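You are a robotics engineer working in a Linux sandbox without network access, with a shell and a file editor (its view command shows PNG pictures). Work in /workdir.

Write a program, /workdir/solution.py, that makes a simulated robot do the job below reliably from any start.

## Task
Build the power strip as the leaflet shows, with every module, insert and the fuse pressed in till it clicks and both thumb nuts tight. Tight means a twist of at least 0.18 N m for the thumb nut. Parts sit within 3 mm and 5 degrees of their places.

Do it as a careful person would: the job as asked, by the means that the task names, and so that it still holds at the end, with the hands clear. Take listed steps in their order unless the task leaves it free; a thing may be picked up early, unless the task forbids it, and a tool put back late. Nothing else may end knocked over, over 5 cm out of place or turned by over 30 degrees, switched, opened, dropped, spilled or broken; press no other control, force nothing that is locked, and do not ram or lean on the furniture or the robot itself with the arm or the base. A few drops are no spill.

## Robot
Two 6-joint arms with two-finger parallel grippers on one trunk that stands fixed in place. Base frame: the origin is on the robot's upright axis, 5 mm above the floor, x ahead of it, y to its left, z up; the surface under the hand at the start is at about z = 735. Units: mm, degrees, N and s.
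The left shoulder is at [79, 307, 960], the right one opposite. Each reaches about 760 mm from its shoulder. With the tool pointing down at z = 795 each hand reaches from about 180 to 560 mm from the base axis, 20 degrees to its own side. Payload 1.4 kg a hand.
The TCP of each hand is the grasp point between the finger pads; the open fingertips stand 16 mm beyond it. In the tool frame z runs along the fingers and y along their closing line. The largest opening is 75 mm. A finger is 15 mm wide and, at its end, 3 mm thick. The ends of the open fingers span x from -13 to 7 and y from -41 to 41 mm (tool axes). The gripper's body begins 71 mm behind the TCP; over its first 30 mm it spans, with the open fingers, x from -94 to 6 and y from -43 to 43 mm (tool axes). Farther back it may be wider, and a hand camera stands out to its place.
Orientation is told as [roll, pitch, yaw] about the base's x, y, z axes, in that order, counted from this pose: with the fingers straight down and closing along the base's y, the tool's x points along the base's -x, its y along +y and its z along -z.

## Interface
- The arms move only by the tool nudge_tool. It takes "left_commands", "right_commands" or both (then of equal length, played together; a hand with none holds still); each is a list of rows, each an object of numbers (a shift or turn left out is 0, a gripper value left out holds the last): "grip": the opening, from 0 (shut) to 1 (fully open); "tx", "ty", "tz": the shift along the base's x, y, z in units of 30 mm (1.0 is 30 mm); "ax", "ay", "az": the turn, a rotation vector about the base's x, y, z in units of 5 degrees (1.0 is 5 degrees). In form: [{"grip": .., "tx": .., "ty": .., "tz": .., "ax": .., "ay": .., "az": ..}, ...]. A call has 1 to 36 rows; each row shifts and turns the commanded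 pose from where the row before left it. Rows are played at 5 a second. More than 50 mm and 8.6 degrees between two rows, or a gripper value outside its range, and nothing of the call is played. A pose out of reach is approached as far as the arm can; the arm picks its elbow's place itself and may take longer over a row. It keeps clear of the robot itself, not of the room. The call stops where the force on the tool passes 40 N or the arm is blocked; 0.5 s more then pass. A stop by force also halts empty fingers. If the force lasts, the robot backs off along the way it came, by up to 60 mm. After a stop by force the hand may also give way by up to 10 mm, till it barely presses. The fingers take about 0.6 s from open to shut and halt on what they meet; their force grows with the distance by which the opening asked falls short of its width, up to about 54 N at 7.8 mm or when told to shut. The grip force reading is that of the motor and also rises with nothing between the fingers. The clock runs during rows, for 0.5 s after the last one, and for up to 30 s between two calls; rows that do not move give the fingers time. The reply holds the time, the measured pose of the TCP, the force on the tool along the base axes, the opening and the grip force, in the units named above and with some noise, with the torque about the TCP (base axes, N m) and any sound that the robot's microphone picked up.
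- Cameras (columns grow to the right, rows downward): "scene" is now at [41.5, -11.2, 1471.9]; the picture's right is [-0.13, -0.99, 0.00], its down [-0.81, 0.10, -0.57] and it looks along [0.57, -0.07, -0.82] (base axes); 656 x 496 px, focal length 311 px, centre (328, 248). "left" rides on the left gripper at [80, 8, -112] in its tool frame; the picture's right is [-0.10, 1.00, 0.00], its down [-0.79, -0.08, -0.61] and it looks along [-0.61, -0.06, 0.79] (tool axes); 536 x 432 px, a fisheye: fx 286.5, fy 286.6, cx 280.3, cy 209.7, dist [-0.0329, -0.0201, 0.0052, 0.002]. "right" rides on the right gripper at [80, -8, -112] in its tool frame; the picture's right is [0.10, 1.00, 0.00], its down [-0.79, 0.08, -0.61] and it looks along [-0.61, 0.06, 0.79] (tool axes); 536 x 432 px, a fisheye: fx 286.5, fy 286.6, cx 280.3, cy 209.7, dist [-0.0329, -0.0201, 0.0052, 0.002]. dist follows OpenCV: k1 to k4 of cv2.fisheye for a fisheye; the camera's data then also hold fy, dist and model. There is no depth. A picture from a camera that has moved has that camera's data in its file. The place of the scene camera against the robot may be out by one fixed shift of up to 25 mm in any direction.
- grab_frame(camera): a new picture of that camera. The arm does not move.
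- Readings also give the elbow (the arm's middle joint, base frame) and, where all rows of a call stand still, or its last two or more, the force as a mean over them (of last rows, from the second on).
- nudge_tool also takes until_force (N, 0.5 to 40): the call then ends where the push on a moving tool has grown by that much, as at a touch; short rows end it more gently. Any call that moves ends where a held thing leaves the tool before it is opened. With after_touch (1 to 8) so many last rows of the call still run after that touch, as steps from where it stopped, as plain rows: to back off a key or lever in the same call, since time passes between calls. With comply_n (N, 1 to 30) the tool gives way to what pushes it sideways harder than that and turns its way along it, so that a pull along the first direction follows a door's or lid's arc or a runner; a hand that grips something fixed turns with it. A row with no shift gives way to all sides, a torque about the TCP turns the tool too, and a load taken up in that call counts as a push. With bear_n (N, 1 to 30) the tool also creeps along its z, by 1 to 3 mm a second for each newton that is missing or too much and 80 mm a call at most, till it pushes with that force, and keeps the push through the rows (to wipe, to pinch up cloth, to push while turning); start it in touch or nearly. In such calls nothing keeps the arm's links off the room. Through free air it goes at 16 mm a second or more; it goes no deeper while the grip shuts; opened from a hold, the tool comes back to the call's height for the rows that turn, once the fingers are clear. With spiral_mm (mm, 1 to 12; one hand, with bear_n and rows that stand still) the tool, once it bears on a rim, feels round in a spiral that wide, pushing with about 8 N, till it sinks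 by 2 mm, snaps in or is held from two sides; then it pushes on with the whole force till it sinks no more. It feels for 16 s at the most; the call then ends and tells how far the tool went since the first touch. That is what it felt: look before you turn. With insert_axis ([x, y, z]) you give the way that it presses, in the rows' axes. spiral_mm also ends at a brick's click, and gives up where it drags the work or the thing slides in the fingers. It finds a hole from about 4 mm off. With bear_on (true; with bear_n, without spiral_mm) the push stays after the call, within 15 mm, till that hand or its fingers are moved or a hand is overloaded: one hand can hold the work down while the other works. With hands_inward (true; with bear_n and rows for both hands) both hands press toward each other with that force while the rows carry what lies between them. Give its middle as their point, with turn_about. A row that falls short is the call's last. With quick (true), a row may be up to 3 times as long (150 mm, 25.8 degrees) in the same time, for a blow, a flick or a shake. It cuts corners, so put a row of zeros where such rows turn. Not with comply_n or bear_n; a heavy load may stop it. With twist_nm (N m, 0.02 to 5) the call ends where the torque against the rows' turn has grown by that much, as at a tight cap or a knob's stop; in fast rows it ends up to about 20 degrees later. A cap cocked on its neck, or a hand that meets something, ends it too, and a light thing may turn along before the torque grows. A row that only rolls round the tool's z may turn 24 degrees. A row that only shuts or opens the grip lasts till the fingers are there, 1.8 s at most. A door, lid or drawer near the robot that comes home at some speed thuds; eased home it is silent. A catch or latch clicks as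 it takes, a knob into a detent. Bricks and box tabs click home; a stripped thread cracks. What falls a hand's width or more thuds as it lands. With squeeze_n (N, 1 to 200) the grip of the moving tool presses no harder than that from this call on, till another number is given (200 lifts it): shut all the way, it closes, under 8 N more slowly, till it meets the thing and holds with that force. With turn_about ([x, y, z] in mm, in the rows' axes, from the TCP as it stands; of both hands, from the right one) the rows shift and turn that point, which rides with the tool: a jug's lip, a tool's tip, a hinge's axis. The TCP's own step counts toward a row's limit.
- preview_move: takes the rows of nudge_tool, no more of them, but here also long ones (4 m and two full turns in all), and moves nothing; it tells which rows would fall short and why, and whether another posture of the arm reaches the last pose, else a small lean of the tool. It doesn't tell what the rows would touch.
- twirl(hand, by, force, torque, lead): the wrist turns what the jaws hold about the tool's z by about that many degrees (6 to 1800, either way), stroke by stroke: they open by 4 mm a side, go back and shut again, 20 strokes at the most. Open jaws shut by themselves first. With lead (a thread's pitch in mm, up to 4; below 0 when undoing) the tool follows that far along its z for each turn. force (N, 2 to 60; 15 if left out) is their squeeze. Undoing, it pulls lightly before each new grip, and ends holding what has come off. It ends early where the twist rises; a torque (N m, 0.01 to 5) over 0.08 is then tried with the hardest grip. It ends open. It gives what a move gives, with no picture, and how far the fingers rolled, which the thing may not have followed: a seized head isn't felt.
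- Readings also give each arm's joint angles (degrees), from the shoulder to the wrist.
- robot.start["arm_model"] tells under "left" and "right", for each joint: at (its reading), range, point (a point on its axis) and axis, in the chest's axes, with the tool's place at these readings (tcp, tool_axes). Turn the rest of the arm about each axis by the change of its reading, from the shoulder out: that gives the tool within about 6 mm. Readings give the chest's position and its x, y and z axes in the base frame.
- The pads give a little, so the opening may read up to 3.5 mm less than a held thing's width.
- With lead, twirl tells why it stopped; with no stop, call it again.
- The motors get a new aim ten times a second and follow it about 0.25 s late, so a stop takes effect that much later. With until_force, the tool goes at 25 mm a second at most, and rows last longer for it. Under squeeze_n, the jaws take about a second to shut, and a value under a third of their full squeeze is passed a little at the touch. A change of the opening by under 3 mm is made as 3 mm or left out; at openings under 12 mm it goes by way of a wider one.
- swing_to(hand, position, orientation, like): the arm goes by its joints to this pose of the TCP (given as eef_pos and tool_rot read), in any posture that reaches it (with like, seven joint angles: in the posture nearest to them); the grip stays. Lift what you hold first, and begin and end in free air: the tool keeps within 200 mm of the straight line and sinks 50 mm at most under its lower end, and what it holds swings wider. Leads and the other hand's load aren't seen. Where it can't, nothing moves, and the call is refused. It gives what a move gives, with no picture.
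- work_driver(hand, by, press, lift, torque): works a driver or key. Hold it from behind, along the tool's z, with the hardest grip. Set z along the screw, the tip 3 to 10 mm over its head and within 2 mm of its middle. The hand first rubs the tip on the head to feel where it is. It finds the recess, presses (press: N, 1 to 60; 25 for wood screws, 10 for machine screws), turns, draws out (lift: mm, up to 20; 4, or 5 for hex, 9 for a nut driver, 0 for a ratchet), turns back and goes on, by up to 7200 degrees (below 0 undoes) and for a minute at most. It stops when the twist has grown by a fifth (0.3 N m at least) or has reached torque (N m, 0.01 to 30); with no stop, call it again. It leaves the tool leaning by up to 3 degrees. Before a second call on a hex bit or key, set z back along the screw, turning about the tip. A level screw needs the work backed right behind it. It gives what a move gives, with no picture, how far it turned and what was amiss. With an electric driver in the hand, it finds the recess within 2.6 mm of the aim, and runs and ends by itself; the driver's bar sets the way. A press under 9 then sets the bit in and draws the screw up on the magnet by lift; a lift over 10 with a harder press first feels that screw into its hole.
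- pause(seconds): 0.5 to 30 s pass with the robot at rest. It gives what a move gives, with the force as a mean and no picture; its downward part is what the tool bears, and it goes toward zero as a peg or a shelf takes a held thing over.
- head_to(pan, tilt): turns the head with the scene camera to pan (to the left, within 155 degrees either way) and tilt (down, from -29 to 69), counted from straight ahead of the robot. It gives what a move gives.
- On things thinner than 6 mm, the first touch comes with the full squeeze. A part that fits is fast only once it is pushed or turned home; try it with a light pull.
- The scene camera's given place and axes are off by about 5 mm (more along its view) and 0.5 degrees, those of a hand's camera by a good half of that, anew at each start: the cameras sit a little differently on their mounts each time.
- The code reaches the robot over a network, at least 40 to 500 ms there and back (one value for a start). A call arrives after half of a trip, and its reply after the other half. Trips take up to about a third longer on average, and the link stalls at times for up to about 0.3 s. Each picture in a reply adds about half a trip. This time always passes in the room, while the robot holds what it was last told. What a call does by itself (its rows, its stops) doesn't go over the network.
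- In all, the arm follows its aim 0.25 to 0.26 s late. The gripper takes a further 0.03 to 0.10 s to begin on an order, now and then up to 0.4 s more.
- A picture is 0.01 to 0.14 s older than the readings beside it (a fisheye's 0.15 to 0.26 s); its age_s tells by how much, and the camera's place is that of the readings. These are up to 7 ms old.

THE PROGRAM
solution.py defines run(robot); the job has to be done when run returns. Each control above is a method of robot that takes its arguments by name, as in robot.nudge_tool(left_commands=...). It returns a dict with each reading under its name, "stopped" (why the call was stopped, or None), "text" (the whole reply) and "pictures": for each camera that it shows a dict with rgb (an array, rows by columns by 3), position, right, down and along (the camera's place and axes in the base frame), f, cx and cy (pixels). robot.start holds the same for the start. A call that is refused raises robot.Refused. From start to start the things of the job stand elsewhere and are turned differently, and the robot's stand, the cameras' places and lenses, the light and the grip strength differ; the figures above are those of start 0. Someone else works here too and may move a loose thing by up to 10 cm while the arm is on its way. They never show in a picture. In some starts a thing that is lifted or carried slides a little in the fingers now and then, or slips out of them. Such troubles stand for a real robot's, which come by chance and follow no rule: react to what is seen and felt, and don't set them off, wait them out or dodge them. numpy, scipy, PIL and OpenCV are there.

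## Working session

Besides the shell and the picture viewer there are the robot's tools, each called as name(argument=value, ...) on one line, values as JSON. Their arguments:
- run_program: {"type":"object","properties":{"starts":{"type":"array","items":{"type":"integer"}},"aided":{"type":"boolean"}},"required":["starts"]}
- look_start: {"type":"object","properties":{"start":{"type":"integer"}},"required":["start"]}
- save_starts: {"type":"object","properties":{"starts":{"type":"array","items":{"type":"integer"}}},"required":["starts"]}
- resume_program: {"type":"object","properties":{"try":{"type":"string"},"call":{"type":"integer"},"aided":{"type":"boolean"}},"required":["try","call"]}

Start 0 reads:
t: 0.0
left_eef_pos: [295.3, 411.0, 950.0]
left_tool_rot: [0.8, 0.4, 0.2]
left_force: [0.1, 0.4, 0.0]
left_ft_torque: [0.02, 0.0, 0.0]
left_finger_gap: 75.0
left_grip_force: 0.1
left_joint angles: [-21.2, 6.7, 0.0, 104.4, 69.0, 90.9, -21.0]
left_elbow: [107.0, 317.9, 1222.0]
right_eef_pos: [356.6, -274.9, 951.4]
right_tool_rot: [0.4, 0.0, 0.0]
right_force: [0.1, 0.0, 0.5]
right_ft_torque: [-0.04, -0.01, 0.0]
right_finger_gap: 75.0
right_grip_force: 0.0
right_joint angles: [4.0, 15.4, 0.0, 93.5, 71.1, 89.6, 4.0]
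right_elbow: [150.1, -294.0, 1214.0]
chest position: [0.2, -0.0, 959.9]
chest axes: [[1.0, -0.0004, 0.0], [0.0004, 1.0, 0.0], [0.0, 0.0, 1.0]]
head pan, tilt: [-7.3, 55.2]
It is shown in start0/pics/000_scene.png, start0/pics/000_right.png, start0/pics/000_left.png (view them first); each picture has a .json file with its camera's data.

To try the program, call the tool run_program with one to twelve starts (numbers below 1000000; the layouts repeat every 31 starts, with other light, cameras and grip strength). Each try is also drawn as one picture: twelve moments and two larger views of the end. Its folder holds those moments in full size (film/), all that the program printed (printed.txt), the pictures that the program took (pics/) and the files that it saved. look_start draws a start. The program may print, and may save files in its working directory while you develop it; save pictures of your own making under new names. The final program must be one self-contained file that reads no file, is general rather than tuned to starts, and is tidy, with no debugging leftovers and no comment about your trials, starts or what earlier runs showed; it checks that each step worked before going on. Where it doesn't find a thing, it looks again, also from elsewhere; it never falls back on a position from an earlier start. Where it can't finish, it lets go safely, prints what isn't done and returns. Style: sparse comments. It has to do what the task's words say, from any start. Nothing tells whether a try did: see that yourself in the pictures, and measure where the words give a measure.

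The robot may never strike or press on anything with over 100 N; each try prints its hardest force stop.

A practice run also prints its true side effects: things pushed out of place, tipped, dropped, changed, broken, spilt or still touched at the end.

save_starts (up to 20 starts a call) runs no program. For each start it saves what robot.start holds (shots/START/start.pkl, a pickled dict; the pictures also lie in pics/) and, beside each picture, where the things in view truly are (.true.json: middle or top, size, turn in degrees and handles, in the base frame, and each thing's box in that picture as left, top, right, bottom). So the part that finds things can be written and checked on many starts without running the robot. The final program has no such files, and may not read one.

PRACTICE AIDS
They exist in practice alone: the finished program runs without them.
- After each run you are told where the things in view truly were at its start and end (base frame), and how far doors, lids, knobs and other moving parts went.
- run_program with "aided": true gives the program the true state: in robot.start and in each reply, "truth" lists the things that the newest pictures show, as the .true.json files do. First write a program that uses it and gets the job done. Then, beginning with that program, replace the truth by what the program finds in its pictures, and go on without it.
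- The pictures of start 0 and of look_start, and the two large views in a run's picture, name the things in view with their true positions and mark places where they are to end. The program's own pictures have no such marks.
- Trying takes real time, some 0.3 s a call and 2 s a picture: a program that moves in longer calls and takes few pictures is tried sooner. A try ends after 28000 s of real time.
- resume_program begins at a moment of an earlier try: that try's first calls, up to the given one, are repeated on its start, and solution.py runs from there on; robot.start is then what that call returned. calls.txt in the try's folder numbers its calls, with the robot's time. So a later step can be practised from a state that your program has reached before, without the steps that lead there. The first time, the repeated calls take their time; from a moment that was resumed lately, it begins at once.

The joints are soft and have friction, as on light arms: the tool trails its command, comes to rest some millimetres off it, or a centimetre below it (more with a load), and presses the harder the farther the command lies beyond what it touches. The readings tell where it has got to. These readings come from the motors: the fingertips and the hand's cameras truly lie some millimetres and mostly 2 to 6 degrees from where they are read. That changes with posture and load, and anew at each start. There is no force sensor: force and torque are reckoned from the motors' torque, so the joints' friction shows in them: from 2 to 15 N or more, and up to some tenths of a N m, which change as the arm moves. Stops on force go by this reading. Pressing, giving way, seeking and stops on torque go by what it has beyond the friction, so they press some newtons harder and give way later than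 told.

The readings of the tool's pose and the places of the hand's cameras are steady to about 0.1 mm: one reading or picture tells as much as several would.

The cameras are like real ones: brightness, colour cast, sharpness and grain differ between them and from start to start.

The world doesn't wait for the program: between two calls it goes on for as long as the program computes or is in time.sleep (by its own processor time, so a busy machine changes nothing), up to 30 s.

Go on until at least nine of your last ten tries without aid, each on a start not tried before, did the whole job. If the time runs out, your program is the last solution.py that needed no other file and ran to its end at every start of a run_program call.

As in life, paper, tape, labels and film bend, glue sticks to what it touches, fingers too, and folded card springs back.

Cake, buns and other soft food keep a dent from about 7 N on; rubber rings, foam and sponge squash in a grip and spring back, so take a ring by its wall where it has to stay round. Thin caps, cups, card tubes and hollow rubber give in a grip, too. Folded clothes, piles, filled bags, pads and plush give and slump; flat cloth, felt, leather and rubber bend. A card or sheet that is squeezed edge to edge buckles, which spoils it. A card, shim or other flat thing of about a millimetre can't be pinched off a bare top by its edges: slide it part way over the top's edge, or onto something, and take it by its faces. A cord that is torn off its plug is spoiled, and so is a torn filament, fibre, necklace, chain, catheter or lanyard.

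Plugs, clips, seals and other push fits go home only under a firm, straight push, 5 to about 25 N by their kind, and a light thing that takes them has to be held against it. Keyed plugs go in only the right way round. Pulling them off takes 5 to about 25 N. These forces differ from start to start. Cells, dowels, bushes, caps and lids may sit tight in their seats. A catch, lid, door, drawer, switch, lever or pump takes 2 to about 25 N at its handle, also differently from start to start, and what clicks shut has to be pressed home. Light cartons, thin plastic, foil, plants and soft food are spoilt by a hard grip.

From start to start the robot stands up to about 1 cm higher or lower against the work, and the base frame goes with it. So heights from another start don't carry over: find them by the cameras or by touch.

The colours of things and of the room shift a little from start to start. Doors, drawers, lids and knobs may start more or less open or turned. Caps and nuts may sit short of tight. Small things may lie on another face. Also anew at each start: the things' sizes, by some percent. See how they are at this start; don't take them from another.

```bash
cd /workdir; ls -laR . | head -50; cat start0/pics/*.json; nproc; free -g; python3 -c "import cv2, numpy, scipy; print(cv2.__version__, numpy.__version__, scipy.__version__)"
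```

```text
.:
total 16
drwxr-xr-x  4 agent agent 4096 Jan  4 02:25 .
drwxr-xr-x 22 root  root  4096 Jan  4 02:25 ..
drwxr-xr-x  2 agent agent 4096 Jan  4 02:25 pics
drwxr-xr-x  3 agent agent 4096 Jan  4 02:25 start0

./pics:
total 8
drwxr-xr-x 2 agent agent 4096 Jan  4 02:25 .
drwxr-xr-x 4 agent agent 4096 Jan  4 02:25 ..

./start0:
total 12
drwxr-xr-x 3 agent agent 4096 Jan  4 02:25 .
drwxr-xr-x 4 agent agent 4096 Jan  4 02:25 ..
drwxr-xr-x 2 agent agent 4096 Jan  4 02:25 pics

./start0/pics:
total 1088
drwxr-xr-x 2 agent agent   4096 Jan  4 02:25 .
drwxr-xr-x 3 agent agent   4096 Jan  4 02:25 ..
-rw-r--r-- 1 agent agent    272 Jan  1  1970 000_left.json
-rw-r--r-- 1 agent agent 291320 Jan  1  1970 000_left.png
-rw-r--r-- 1 agent agent    272 Jan  1  1970 000_right.json
-rw-r--r-- 1 agent agent 331853 Jan  1  1970 000_right.png
-rw-r--r-- 1 agent agent    195 Jan  1  1970 000_scene.json
-rw-r--r-- 1 agent agent 462359 Jan  1  1970 000_scene.png
{"position": [215.6, 417.0, 1062.7], "right": [0.0955, 0.9953, 0.0141], "down": [0.7911, -0.0844, 0.606], "along": [0.6042, -0.0467, -0.7954], "f": 286.5, "cx": 280.3, "cy": 209.7, "fy": 286.6, "dist": [-0.0329, -0.0201, 0.0052, 0.002], "model": "fisheye", "age_s": 0.245}{"position": [276.5, -283.0, 1062.7], "right": [-0.0961, 0.9953, 0.0072], "down": [0.7862, 0.0715, 0.6138], "along": [0.6105, 0.0647, -0.7894], "f": 286.5, "cx": 280.3, "cy": 209.7, "fy": 286.6, "dist": [-0.0329, -0.0201, 0.0052, 0.002], "model": "fisheye", "age_s": 0.18}{"position": [41.5, -11.2, 1471.9], "right": [-0.1273, -0.9919, 0.0], "down": [-0.8143, 0.1045, -0.5709], "along": [0.5662, -0.0727, -0.821], "f": 310.8, "cx": 328.0, "cy": 248.0, "age_s": 0.054}2
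               total        used        free      shared  buff/cache   available
Mem:               3           0           3           0           0           3
Swap:              0           0           0
4.12.0 2.3.5 1.16.1
```

View /workdir/start0/pics/000_scene.png

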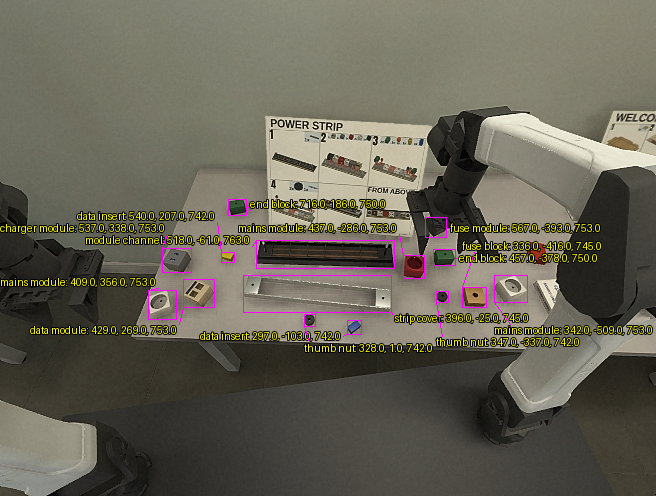

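View /workdir/start0/pics/000_right.png

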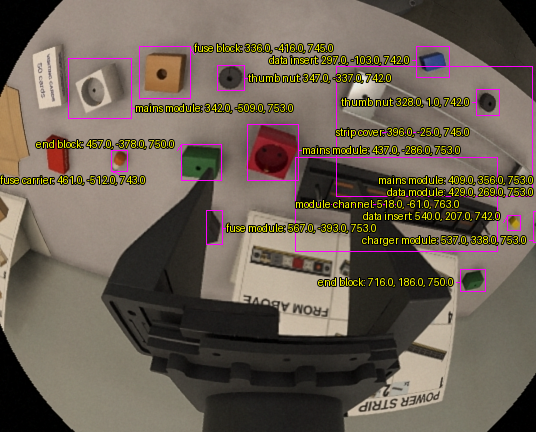

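View /workdir/start0/pics/000_left.png

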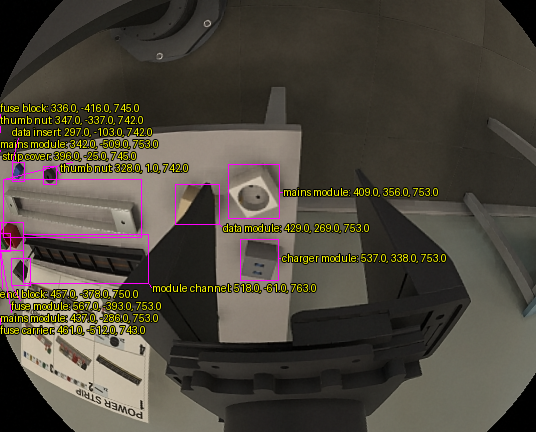

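save_starts(starts=[0,1,2,3,4,5,6,7,8,9,10,11])

```text
shots/0: start.pkl, pics/000_scene.true.json, pics/000_right.true.json, pics/000_left.true.json
shots/1: start.pkl, pics/000_scene.true.json, pics/000_right.true.json, pics/000_left.true.json
shots/2: start.pkl, pics/000_scene.true.json, pics/000_right.true.json, pics/000_left.true.json
shots/3: start.pkl, 
shots/4: start.pkl, pics/000_scene.true.json, pics/000_right.true.json, pics/000_left.true.json
shots/5: start.pkl, pics/000_scene.true.json, pics/000_right.true.json, pics/000_left.true.json
shots/6: start.pkl, pics/000_scene.true.json, pics/000_right.true.json, pics/000_left.true.json
shots/7: start.pkl, pics/000_scene.true.json, pics/000_right.true.json, pics/000_left.true.json
shots/8: start.pkl, pics/000_scene.true.json, pics/000_right.true.json, pics/000_left.true.json
shots/9: start.pkl, pics/000_scene.true.json, pics/000_right.true.json, pics/000_left.true.json
shots/10: start.pkl, pics/000_scene.true.json, pics/000_right.true.json, pics/000_left.true.json
shots/11: start.pkl, pics/000_scene.true.json, pics/000_right.true.json, pics/000_left.true.json
```

```bash
cd /workdir; ls -R shots/0 shots/3; cat shots/0/pics/000_scene.true.json; python3 -c "
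import pickle
for s in (0,3):
  d=pickle.load(open(f'shots/{s}/start.pkl','rb'))
  for k,v in d.items():
    if k=='pictures':
        for c,p in v.items(): print(c,{a:(b if a!='rgb' else b.shape) for a,b in p.items()})
    else: print(k,repr(v))
"
```

```text
shots/0:
pics
start.pkl

shots/0/pics:
000_left.json
000_left.png
000_left.true.json
000_right.json
000_right.png
000_right.true.json
000_scene.json
000_scene.png
000_scene.true.json

shots/3:
pics
start.pkl

shots/3/pics:
000_left.json
000_left.png
000_right.json
000_right.png
000_scene.json
000_scene.png
{"time_s": 0.0, "things": [{"name": "module channel", "centre": [518.0, -61.0, 763.0], "size": [375.0, 77.0, 56.0], "yaw": 81.0, "tilt": 0, "foot_top_z": [735.0, 791.0], "box": [256, 240, 394, 268]}, {"name": "end block", "centre": [716.0, 186.0, 750.0], "size": [31.0, 46.0, 31.0], "yaw": 8.0, "tilt": 0, "foot_top_z": [735.0, 765.0], "box": [228, 199, 246, 215]}, {"name": "end block", "centre": [457.0, -378.0, 750.0], "size": [31.0, 46.0, 31.0], "yaw": -5.0, "tilt": 0, "foot_top_z": [735.0, 765.0], "box": [433, 249, 455, 265]}, {"name": "strip cover", "centre": [396.0, -25.0, 745.0], "size": [367.0, 53.0, 21.0], "yaw": 76.0, "tilt": 0, "foot_top_z": [735.0, 756.0], "box": [243, 275, 391, 312]}, {"name": "fuse module", "centre": [567.0, -393.0, 753.0], "size": [48.0, 46.0, 37.0], "yaw": -158.0, "tilt": 0, "foot_top_z": [735.0, 771.0], "box": [425, 217, 446, 237]}, {"name": "mains module", "centre": [409.0, 356.0, 753.0], "size": [48.0, 46.0, 37.0], "yaw": -162.0, "tilt": 0, "foot_top_z": [735.0, 771.0], "box": [148, 290, 176, 319]}, {"name": "mains module", "centre": [437.0, -286.0, 753.0], "size": [48.0, 46.0, 37.0], "yaw": -107.0, "tilt": 0, "foot_top_z": [735.0, 771.0], "box": [403, 255, 424, 278]}, {"name": "mains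 module", "centre": [342.0, -509.0, 753.0], "size": [48.0, 46.0, 37.0], "yaw": -78.0, "tilt": 0, "foot_top_z": [735.0, 771.0], "box": [494, 275, 527, 302]}, {"name": "charger module", "centre": [537.0, 338.0, 753.0], "size": [48.0, 46.0, 37.0], "yaw": -111.0, "tilt": 0, "foot_top_z": [735.0, 771.0], "box": [162, 248, 191, 272]}, {"name": "data module", "centre": [429.0, 269.0, 753.0], "size": [48.0, 46.0, 37.0], "yaw": 148.0, "tilt": 0, "foot_top_z": [735.0, 771.0], "box": [183, 279, 214, 307]}, {"name": "data insert", "centre": [297.0, -103.0, 742.0], "size": [15.0, 17.0, 30.0], "yaw": 119.0, "tilt": 90, "foot_top_z": [735.0, 750.0], "box": [347, 320, 361, 334]}, {"name": "data insert", "centre": [540.0, 207.0, 742.0], "size": [15.0, 17.0, 30.0], "yaw": -115.0, "tilt": 90, "foot_top_z": [735.0, 750.0], "box": [221, 252, 234, 262]}, {"name": "fuse carrier", "centre": [461.0, -512.0, 743.0], "size": [18.0, 18.0, 33.0], "yaw": -94.0, "tilt": 81, "foot_top_z": [730.0, 756.0]}, {"name": "thumb nut", "centre": [328.0, 1.0, 742.0], "size": [26.0, 25.0, 15.0], "yaw": -17.0, "tilt": 0, "foot_top_z": [735.0, 750.0], "box": [304, 314, 315, 326]}, {"name": "thumb nut", "centre": [347.0, -337.0, 742.0], "size": [26.0, 25.0, 15.0], "yaw": -175.0, "tilt": 0, "foot_top_z": [735.0, 750.0], "box": [436, 291, 448, 302]}, {"name": "fuse block", "centre": [336.0, -416.0, 745.0], "size": [45.0, 45.0, 20.0], "yaw": -99.0, "tilt": 0, "foot_top_z": [735.0, 755.0], "box": [462, 287, 486, 307]}]}stopped None
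text 't: 0.0\nleft_eef_pos: [295.3, 411.0, 950.0]\nleft_tool_rot: [0.8, 0.4, 0.2]\nleft_force: [0.1, 0.4, 0.0]\nleft_ft_torque: [0.02, 0.0, 0.0]\nleft_finger_gap: 75.0\nleft_grip_force: 0.1\nleft_joint angles: [-21.2, 6.7, 0.0, 104.4, 69.0, 90.9, -21.0]\nleft_elbow: [107.0, 317.9, 1222.0]\nright_eef_pos: [356.6, -274.9, 951.4]\nright_tool_rot: [0.4, 0.0, 0.0]\nright_force: [0.1, 0.0, 0.5]\nright_ft_torque: [-0.04, -0.01, 0.0]\nright_finger_gap: 75.0\nright_grip_force: 0.0\nright_joint angles: [4.0, 15.4, 0.0, 93.5, 71.1, 89.6, 4.0]\nright_elbow: [150.1, -294.0, 1214.0]\nchest position: [0.2, -0.0, 959.9]\nchest axes: [[1.0, -0.0004, 0.0], [0.0004, 1.0, 0.0], [0.0, 0.0, 1.0]]\nhead pan, tilt: [-7.3, 55.2]'
t 0.0
left_eef_pos [295.3, 411.0, 950.0]
left_tool_rot [0.8, 0.4, 0.2]
left_force [0.1, 0.4, 0.0]
left_ft_torque [0.02, 0.0, 0.0]
left_finger_gap 75.0
left_grip_force 0.1
left_joint angles [-21.2, 6.7, 0.0, 104.4, 69.0, 90.9, -21.0]
left_elbow [107.0, 317.9, 1222.0]
right_eef_pos [356.6, -274.9, 951.4]
right_tool_rot [0.4, 0.0, 0.0]
right_force [0.1, 0.0, 0.5]
right_ft_torque [-0.04, -0.01, 0.0]
right_finger_gap 75.0
right_grip_force 0.0
right_joint angles [4.0, 15.4, 0.0, 93.5, 71.1, 89.6, 4.0]
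right_elbow [150.1, -294.0, 1214.0]
chest position [0.2, -0.0, 959.9]
chest axes [[1.0, -0.0004, 0.0], [0.0004, 1.0, 0.0], [0.0, 0.0, 1.0]]
head pan, tilt [-7.3, 55.2]
scene {'position': array([  41.5,  -11.2, 1471.9]), 'right': array([-0.1273, -0.9919,  0.    ]), 'down': array([-0.8143,  0.1045, -0.5709]), 'along': array([ 0.5662, -0.0727, -0.821 ]), 'f': 310.8, 'cx': 328.0, 'cy': 248.0, 'age_s': 0.054, 'rgb': (496, 656, 3)}
right {'position': array([ 276.5, -283. , 1062.7]), 'right': array([-0.0961,  0.9953,  0.0072]), 'down': array([0.7862, 0.0715, 0.6138]), 'along': array([ 0.6105,  0.0647, -0.7894]), 'f': 286.5, 'cx': 280.3, 'cy': 209.7, 'fy': 286.6, 'dist': array([-0.0329, -0.0201,  0.0052,  0.002 ]), 'model': 'fisheye', 'age_s': 0.18, 'rgb': (432, 536, 3)}
left {'position': array([ 215.6,  417. , 1062.7]), 'right': array([0.0955, 0.9953, 0.0141]), 'down': array([ 0.7911, -0.0844,  0.606 ]), 'along': array([ 0.6042, -0.0467, -0.7954]), 'f': 286.5, 'cx': 280.3, 'cy': 209.7, 'fy': 286.6, 'dist': array([-0.0329, -0.0201,  0.0052,  0.002 ]), 'model': 'fisheye', 'age_s': 0.245, 'rgb': (432, 536, 3)}
arm_model {'left': {'at': [-21.24, 6.69, 0.0, 104.43, 68.99, 90.94, -21.03], 'range': [[-148.0, 173.0], [-88.0, 118.0], [0.0, 0.0], [2.0, 175.0], [-88.0, 88.0], [2.0, 178.0], [-118.0, 118.0]], 'point': [[60.0, 300.0, -40.9], [78.7, 307.2, 0.0], [78.7, 307.2, 0.0], [107.3, 318.4, 262.2], [340.5, 409.0, 229.9], [377.2, 423.3, 155.8], [340.1, 409.5, 120.6]], 'axis': [[0.0, 0.0, -1.0], [-0.3623, 0.9321, 0.0], [0.0, 0.0, 0.0], [-0.3623, 0.9321, 0.0], [-0.3623, 0.9321, 0.0], [0.9321, 0.3623, -0.0019], [0.0077, -0.0146, 0.9999]], 'slides': [False, False, False, False, False, False, False], 'tcp': [295.1, 411.2, -10.1], 'tool_axes': [[-1.0, -0.0036, 0.0077], [-0.0035, 0.9999, 0.0146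], [-0.0077, 0.0146, -0.9999]]}, 'right': {'at': [4.03, 15.44, 0.0, 93.47, 71.05, 89.58, 4.02], 'range': [[-148.0, 173.0], [-88.0, 118.0], [0.0, 0.0], [2.0, 175.0], [-88.0, 88.0], [2.0, 178.0], [-118.0, 118.0]], 'point': [[60.0, -300.0, -40.9], [79.9, -298.6, 0.0], [79.9, -298.6, 0.0], [150.1, -293.6, 254.5], [400.7, -276.0, 231.9], [440.1, -273.2, 157.9], [400.7, -275.7, 122.6]], 'axis': [[0.0, 0.0, 1.0], [-0.0703, 0.9975, 0.0], [0.0, 0.0, 0.0], [-0.0703, 0.9975, 0.0], [-0.0703, 0.9975, 0.0], [-0.9975, -0.0703, -0.0007], [0.0002, 0.0074, -1.0]], 'slides': [False, False, False, False, False, False, False], 'tcp': [356.7, -274.8, -8.5], 'tool_axes': [[-1.0, -0.0002, -0.0002], [-0.0002, 1.0, 0.0074], [0.0002, 0.0074, -1.0]]}}
stopped None
text 't: 0.0\nleft_eef_pos: [298.8, 148.1, 1027.5]\nleft_tool_rot: [-0.3, 0.3, 0.0]\nleft_force: [0.2, 0.5, 0.3]\nleft_ft_torque: [-0.02, -0.02, 0.01]\nleft_finger_gap: 75.0\nleft_grip_force: 0.1\nleft_joint angles: [28.0, 11.8, 0.0, 80.8, 87.6, 89.6, 28.0]\nleft_elbow: [125.0, 265.2, 1218.1]\nright_eef_pos: [275.5, -447.7, 1015.9]\nright_tool_rot: [-0.9, -0.2, -0.2]\nright_force: [1.3, -0.8, 0.3]\nright_ft_torque: [-0.03, -0.03, 0.05]\nright_finger_gap: 75.0\nright_grip_force: 0.0\nright_joint angles: [-29.2, 5.7, 0.0, 90.4, 83.3, 90.7, -29.0]\nright_elbow: [99.7, -323.0, 1222.9]\nchest position: [-0.0, -0.1, 959.9]\nchest axes: [[1.0, -0.0004, 0.0], [0.0004, 1.0, 0.0], [0.0, 0.0, 1.0]]\nhead pan, tilt: [9.9, 58.1]'
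t 0.0
left_eef_pos [298.8, 148.1, 1027.5]
left_tool_rot [-0.3, 0.3, 0.0]
left_force [0.2, 0.5, 0.3]
left_ft_torque [-0.02, -0.02, 0.01]
left_finger_gap 75.0
left_grip_force 0.1
left_joint angles [28.0, 11.8, 0.0, 80.8, 87.6, 89.6, 28.0]
left_elbow [125.0, 265.2, 1218.1]
right_eef_pos [275.5, -447.7, 1015.9]
right_tool_rot [-0.9, -0.2, -0.2]
right_force [1.3, -0.8, 0.3]
right_ft_torque [-0.03, -0.03, 0.05]
right_finger_gap 75.0
right_grip_force 0.0
right_joint angles [-29.2, 5.7, 0.0, 90.4, 83.3, 90.7, -29.0]
right_elbow [99.7, -323.0, 1222.9]
chest position [-0.0, -0.1, 959.9]
chest axes [[1.0, -0.0004, 0.0], [0.0004, 1.0, 0.0], [0.0, 0.0, 1.0]]
head pan, tilt [9.9, 58.1]
scene {'position': array([  36.5,   14.3, 1467.5]), 'right': array([ 0.1709, -0.9853,  0.    ]), 'down': array([-0.8368, -0.1452, -0.5278]), 'along': array([ 0.5201,  0.0902, -0.8493]), 'f': 304.2, 'cx': 328.0, 'cy': 248.0, 'age_s': 0.025, 'rgb': (496, 656, 3)}
right {'position': array([ 195.2, -452.9, 1127.1]), 'right': array([-0.094 ,  0.9955, -0.0171]), 'down': array([0.7847, 0.0846, 0.6141]), 'along': array([ 0.6127,  0.0443, -0.789 ]), 'f': 286.5, 'cx': 280.3, 'cy': 209.7, 'fy': 286.6, 'dist': array([-0.0329, -0.0201,  0.0052,  0.002 ]), 'model': 'fisheye', 'age_s': 0.166, 'rgb': (432, 536, 3)}
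left {'position': array([ 218.9,  156.8, 1139.9]), 'right': array([ 0.0979,  0.9951, -0.0064]), 'down': array([ 0.7896, -0.0737,  0.6092]), 'along': array([ 0.6058, -0.0648, -0.793 ]), 'f': 286.5, 'cx': 280.3, 'cy': 209.7, 'fy': 286.6, 'dist': array([-0.0329, -0.0201,  0.0052,  0.002 ]), 'model': 'fisheye', 'age_s': 0.235, 'rgb': (432, 536, 3)}
arm_model {'left': {'at': [28.0, 11.77, 0.0, 80.78, 87.57, 89.57, 27.98], 'range': [[-148.0, 173.0], [-88.0, 118.0], [0.0, 0.0], [2.0, 175.0], [-88.0, 88.0], [2.0, 178.0], [-118.0, 118.0]], 'point': [[60.0, 300.0, -40.9], [77.6, 290.6, 0.0], [77.6, 290.6, 0.0], [125.2, 265.3, 258.4], [343.7, 149.1, 307.5], [378.4, 130.7, 233.4], [343.4, 149.0, 198.2]], 'axis': [[0.0, 0.0, -1.0], [0.4695, 0.8829, 0.0], [0.0, 0.0, 0.0], [0.4695, 0.8829, 0.0], [0.4695, 0.8829, 0.0], [0.8829, -0.4695, -0.002], [0.0052, 0.0057, 1.0]], 'slides': [False, False, False, False, False, False, False], 'tcp': [298.7, 148.3, 67.4], 'tool_axes': [[-1.0, 0.0003, 0.0052], [0.0003, 1.0, -0.0057], [-0.0052, -0.0057, -1.0]]}, 'right': {'at': [-29.21, 5.71, 0.0, 90.38, 83.3, 90.73, -29.02], 'range': [[-148.0, 173.0], [-88.0, 118.0], [0.0, 0.0], [2.0, 175.0], [-88.0, 88.0], [2.0, 178.0], [-118.0, 118.0]], 'point': [[60.0, -300.0, -40.9], [77.5, -309.7, 0.0], [77.5, -309.7, 0.0], [100.4, -322.6, 262.7], [318.6, -444.5, 296.4], [353.8, -464.2, 222.8], [319.4, -445.5, 187.1]], 'axis': [[0.0, 0.0, 1.0], [0.488, 0.8729, 0.0], [0.0, 0.0, 0.0], [0.488, 0.8729, 0.0], [0.488, 0.8729, 0.0], [-0.8728, 0.4879, -0.0107], [0.0031, -0.0164, -0.9999]], 'slides': [False, False, False, False, False, False, False], 'tcp': [275.8, -447.5, 55.9], 'tool_axes': [[-1.0, 0.0033, -0.0031], [0.0033, 0.9999, -0.0164], [0.0031, -0.0164, -0.9999]]}}
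```

```bash
cd /workdir; python3 -c "
from PIL import Image
for g,ss in enumerate([(0,1,2,3),(4,5,6,7),(8,9,10,11)]):
  M=Image.new('RGB',(656*2*3//2,496*2*3//2))
  for i,s in enumerate(ss):
    im=Image.open(f'shots/{s}/pics/000_scene.png').resize((984,744),Image.LANCZOS)
    M.paste(im,((i%2)*984,(i//2)*744))
  M.save(f'/tmp/m{g}.png')
im=Image.open('shots/0/pics/000_scene.png').crop((130,100,560,350)); im.resize((430*4,250*4),Image.LANCZOS).save('/tmp/a.png')
"
```

```text
(no output)
```

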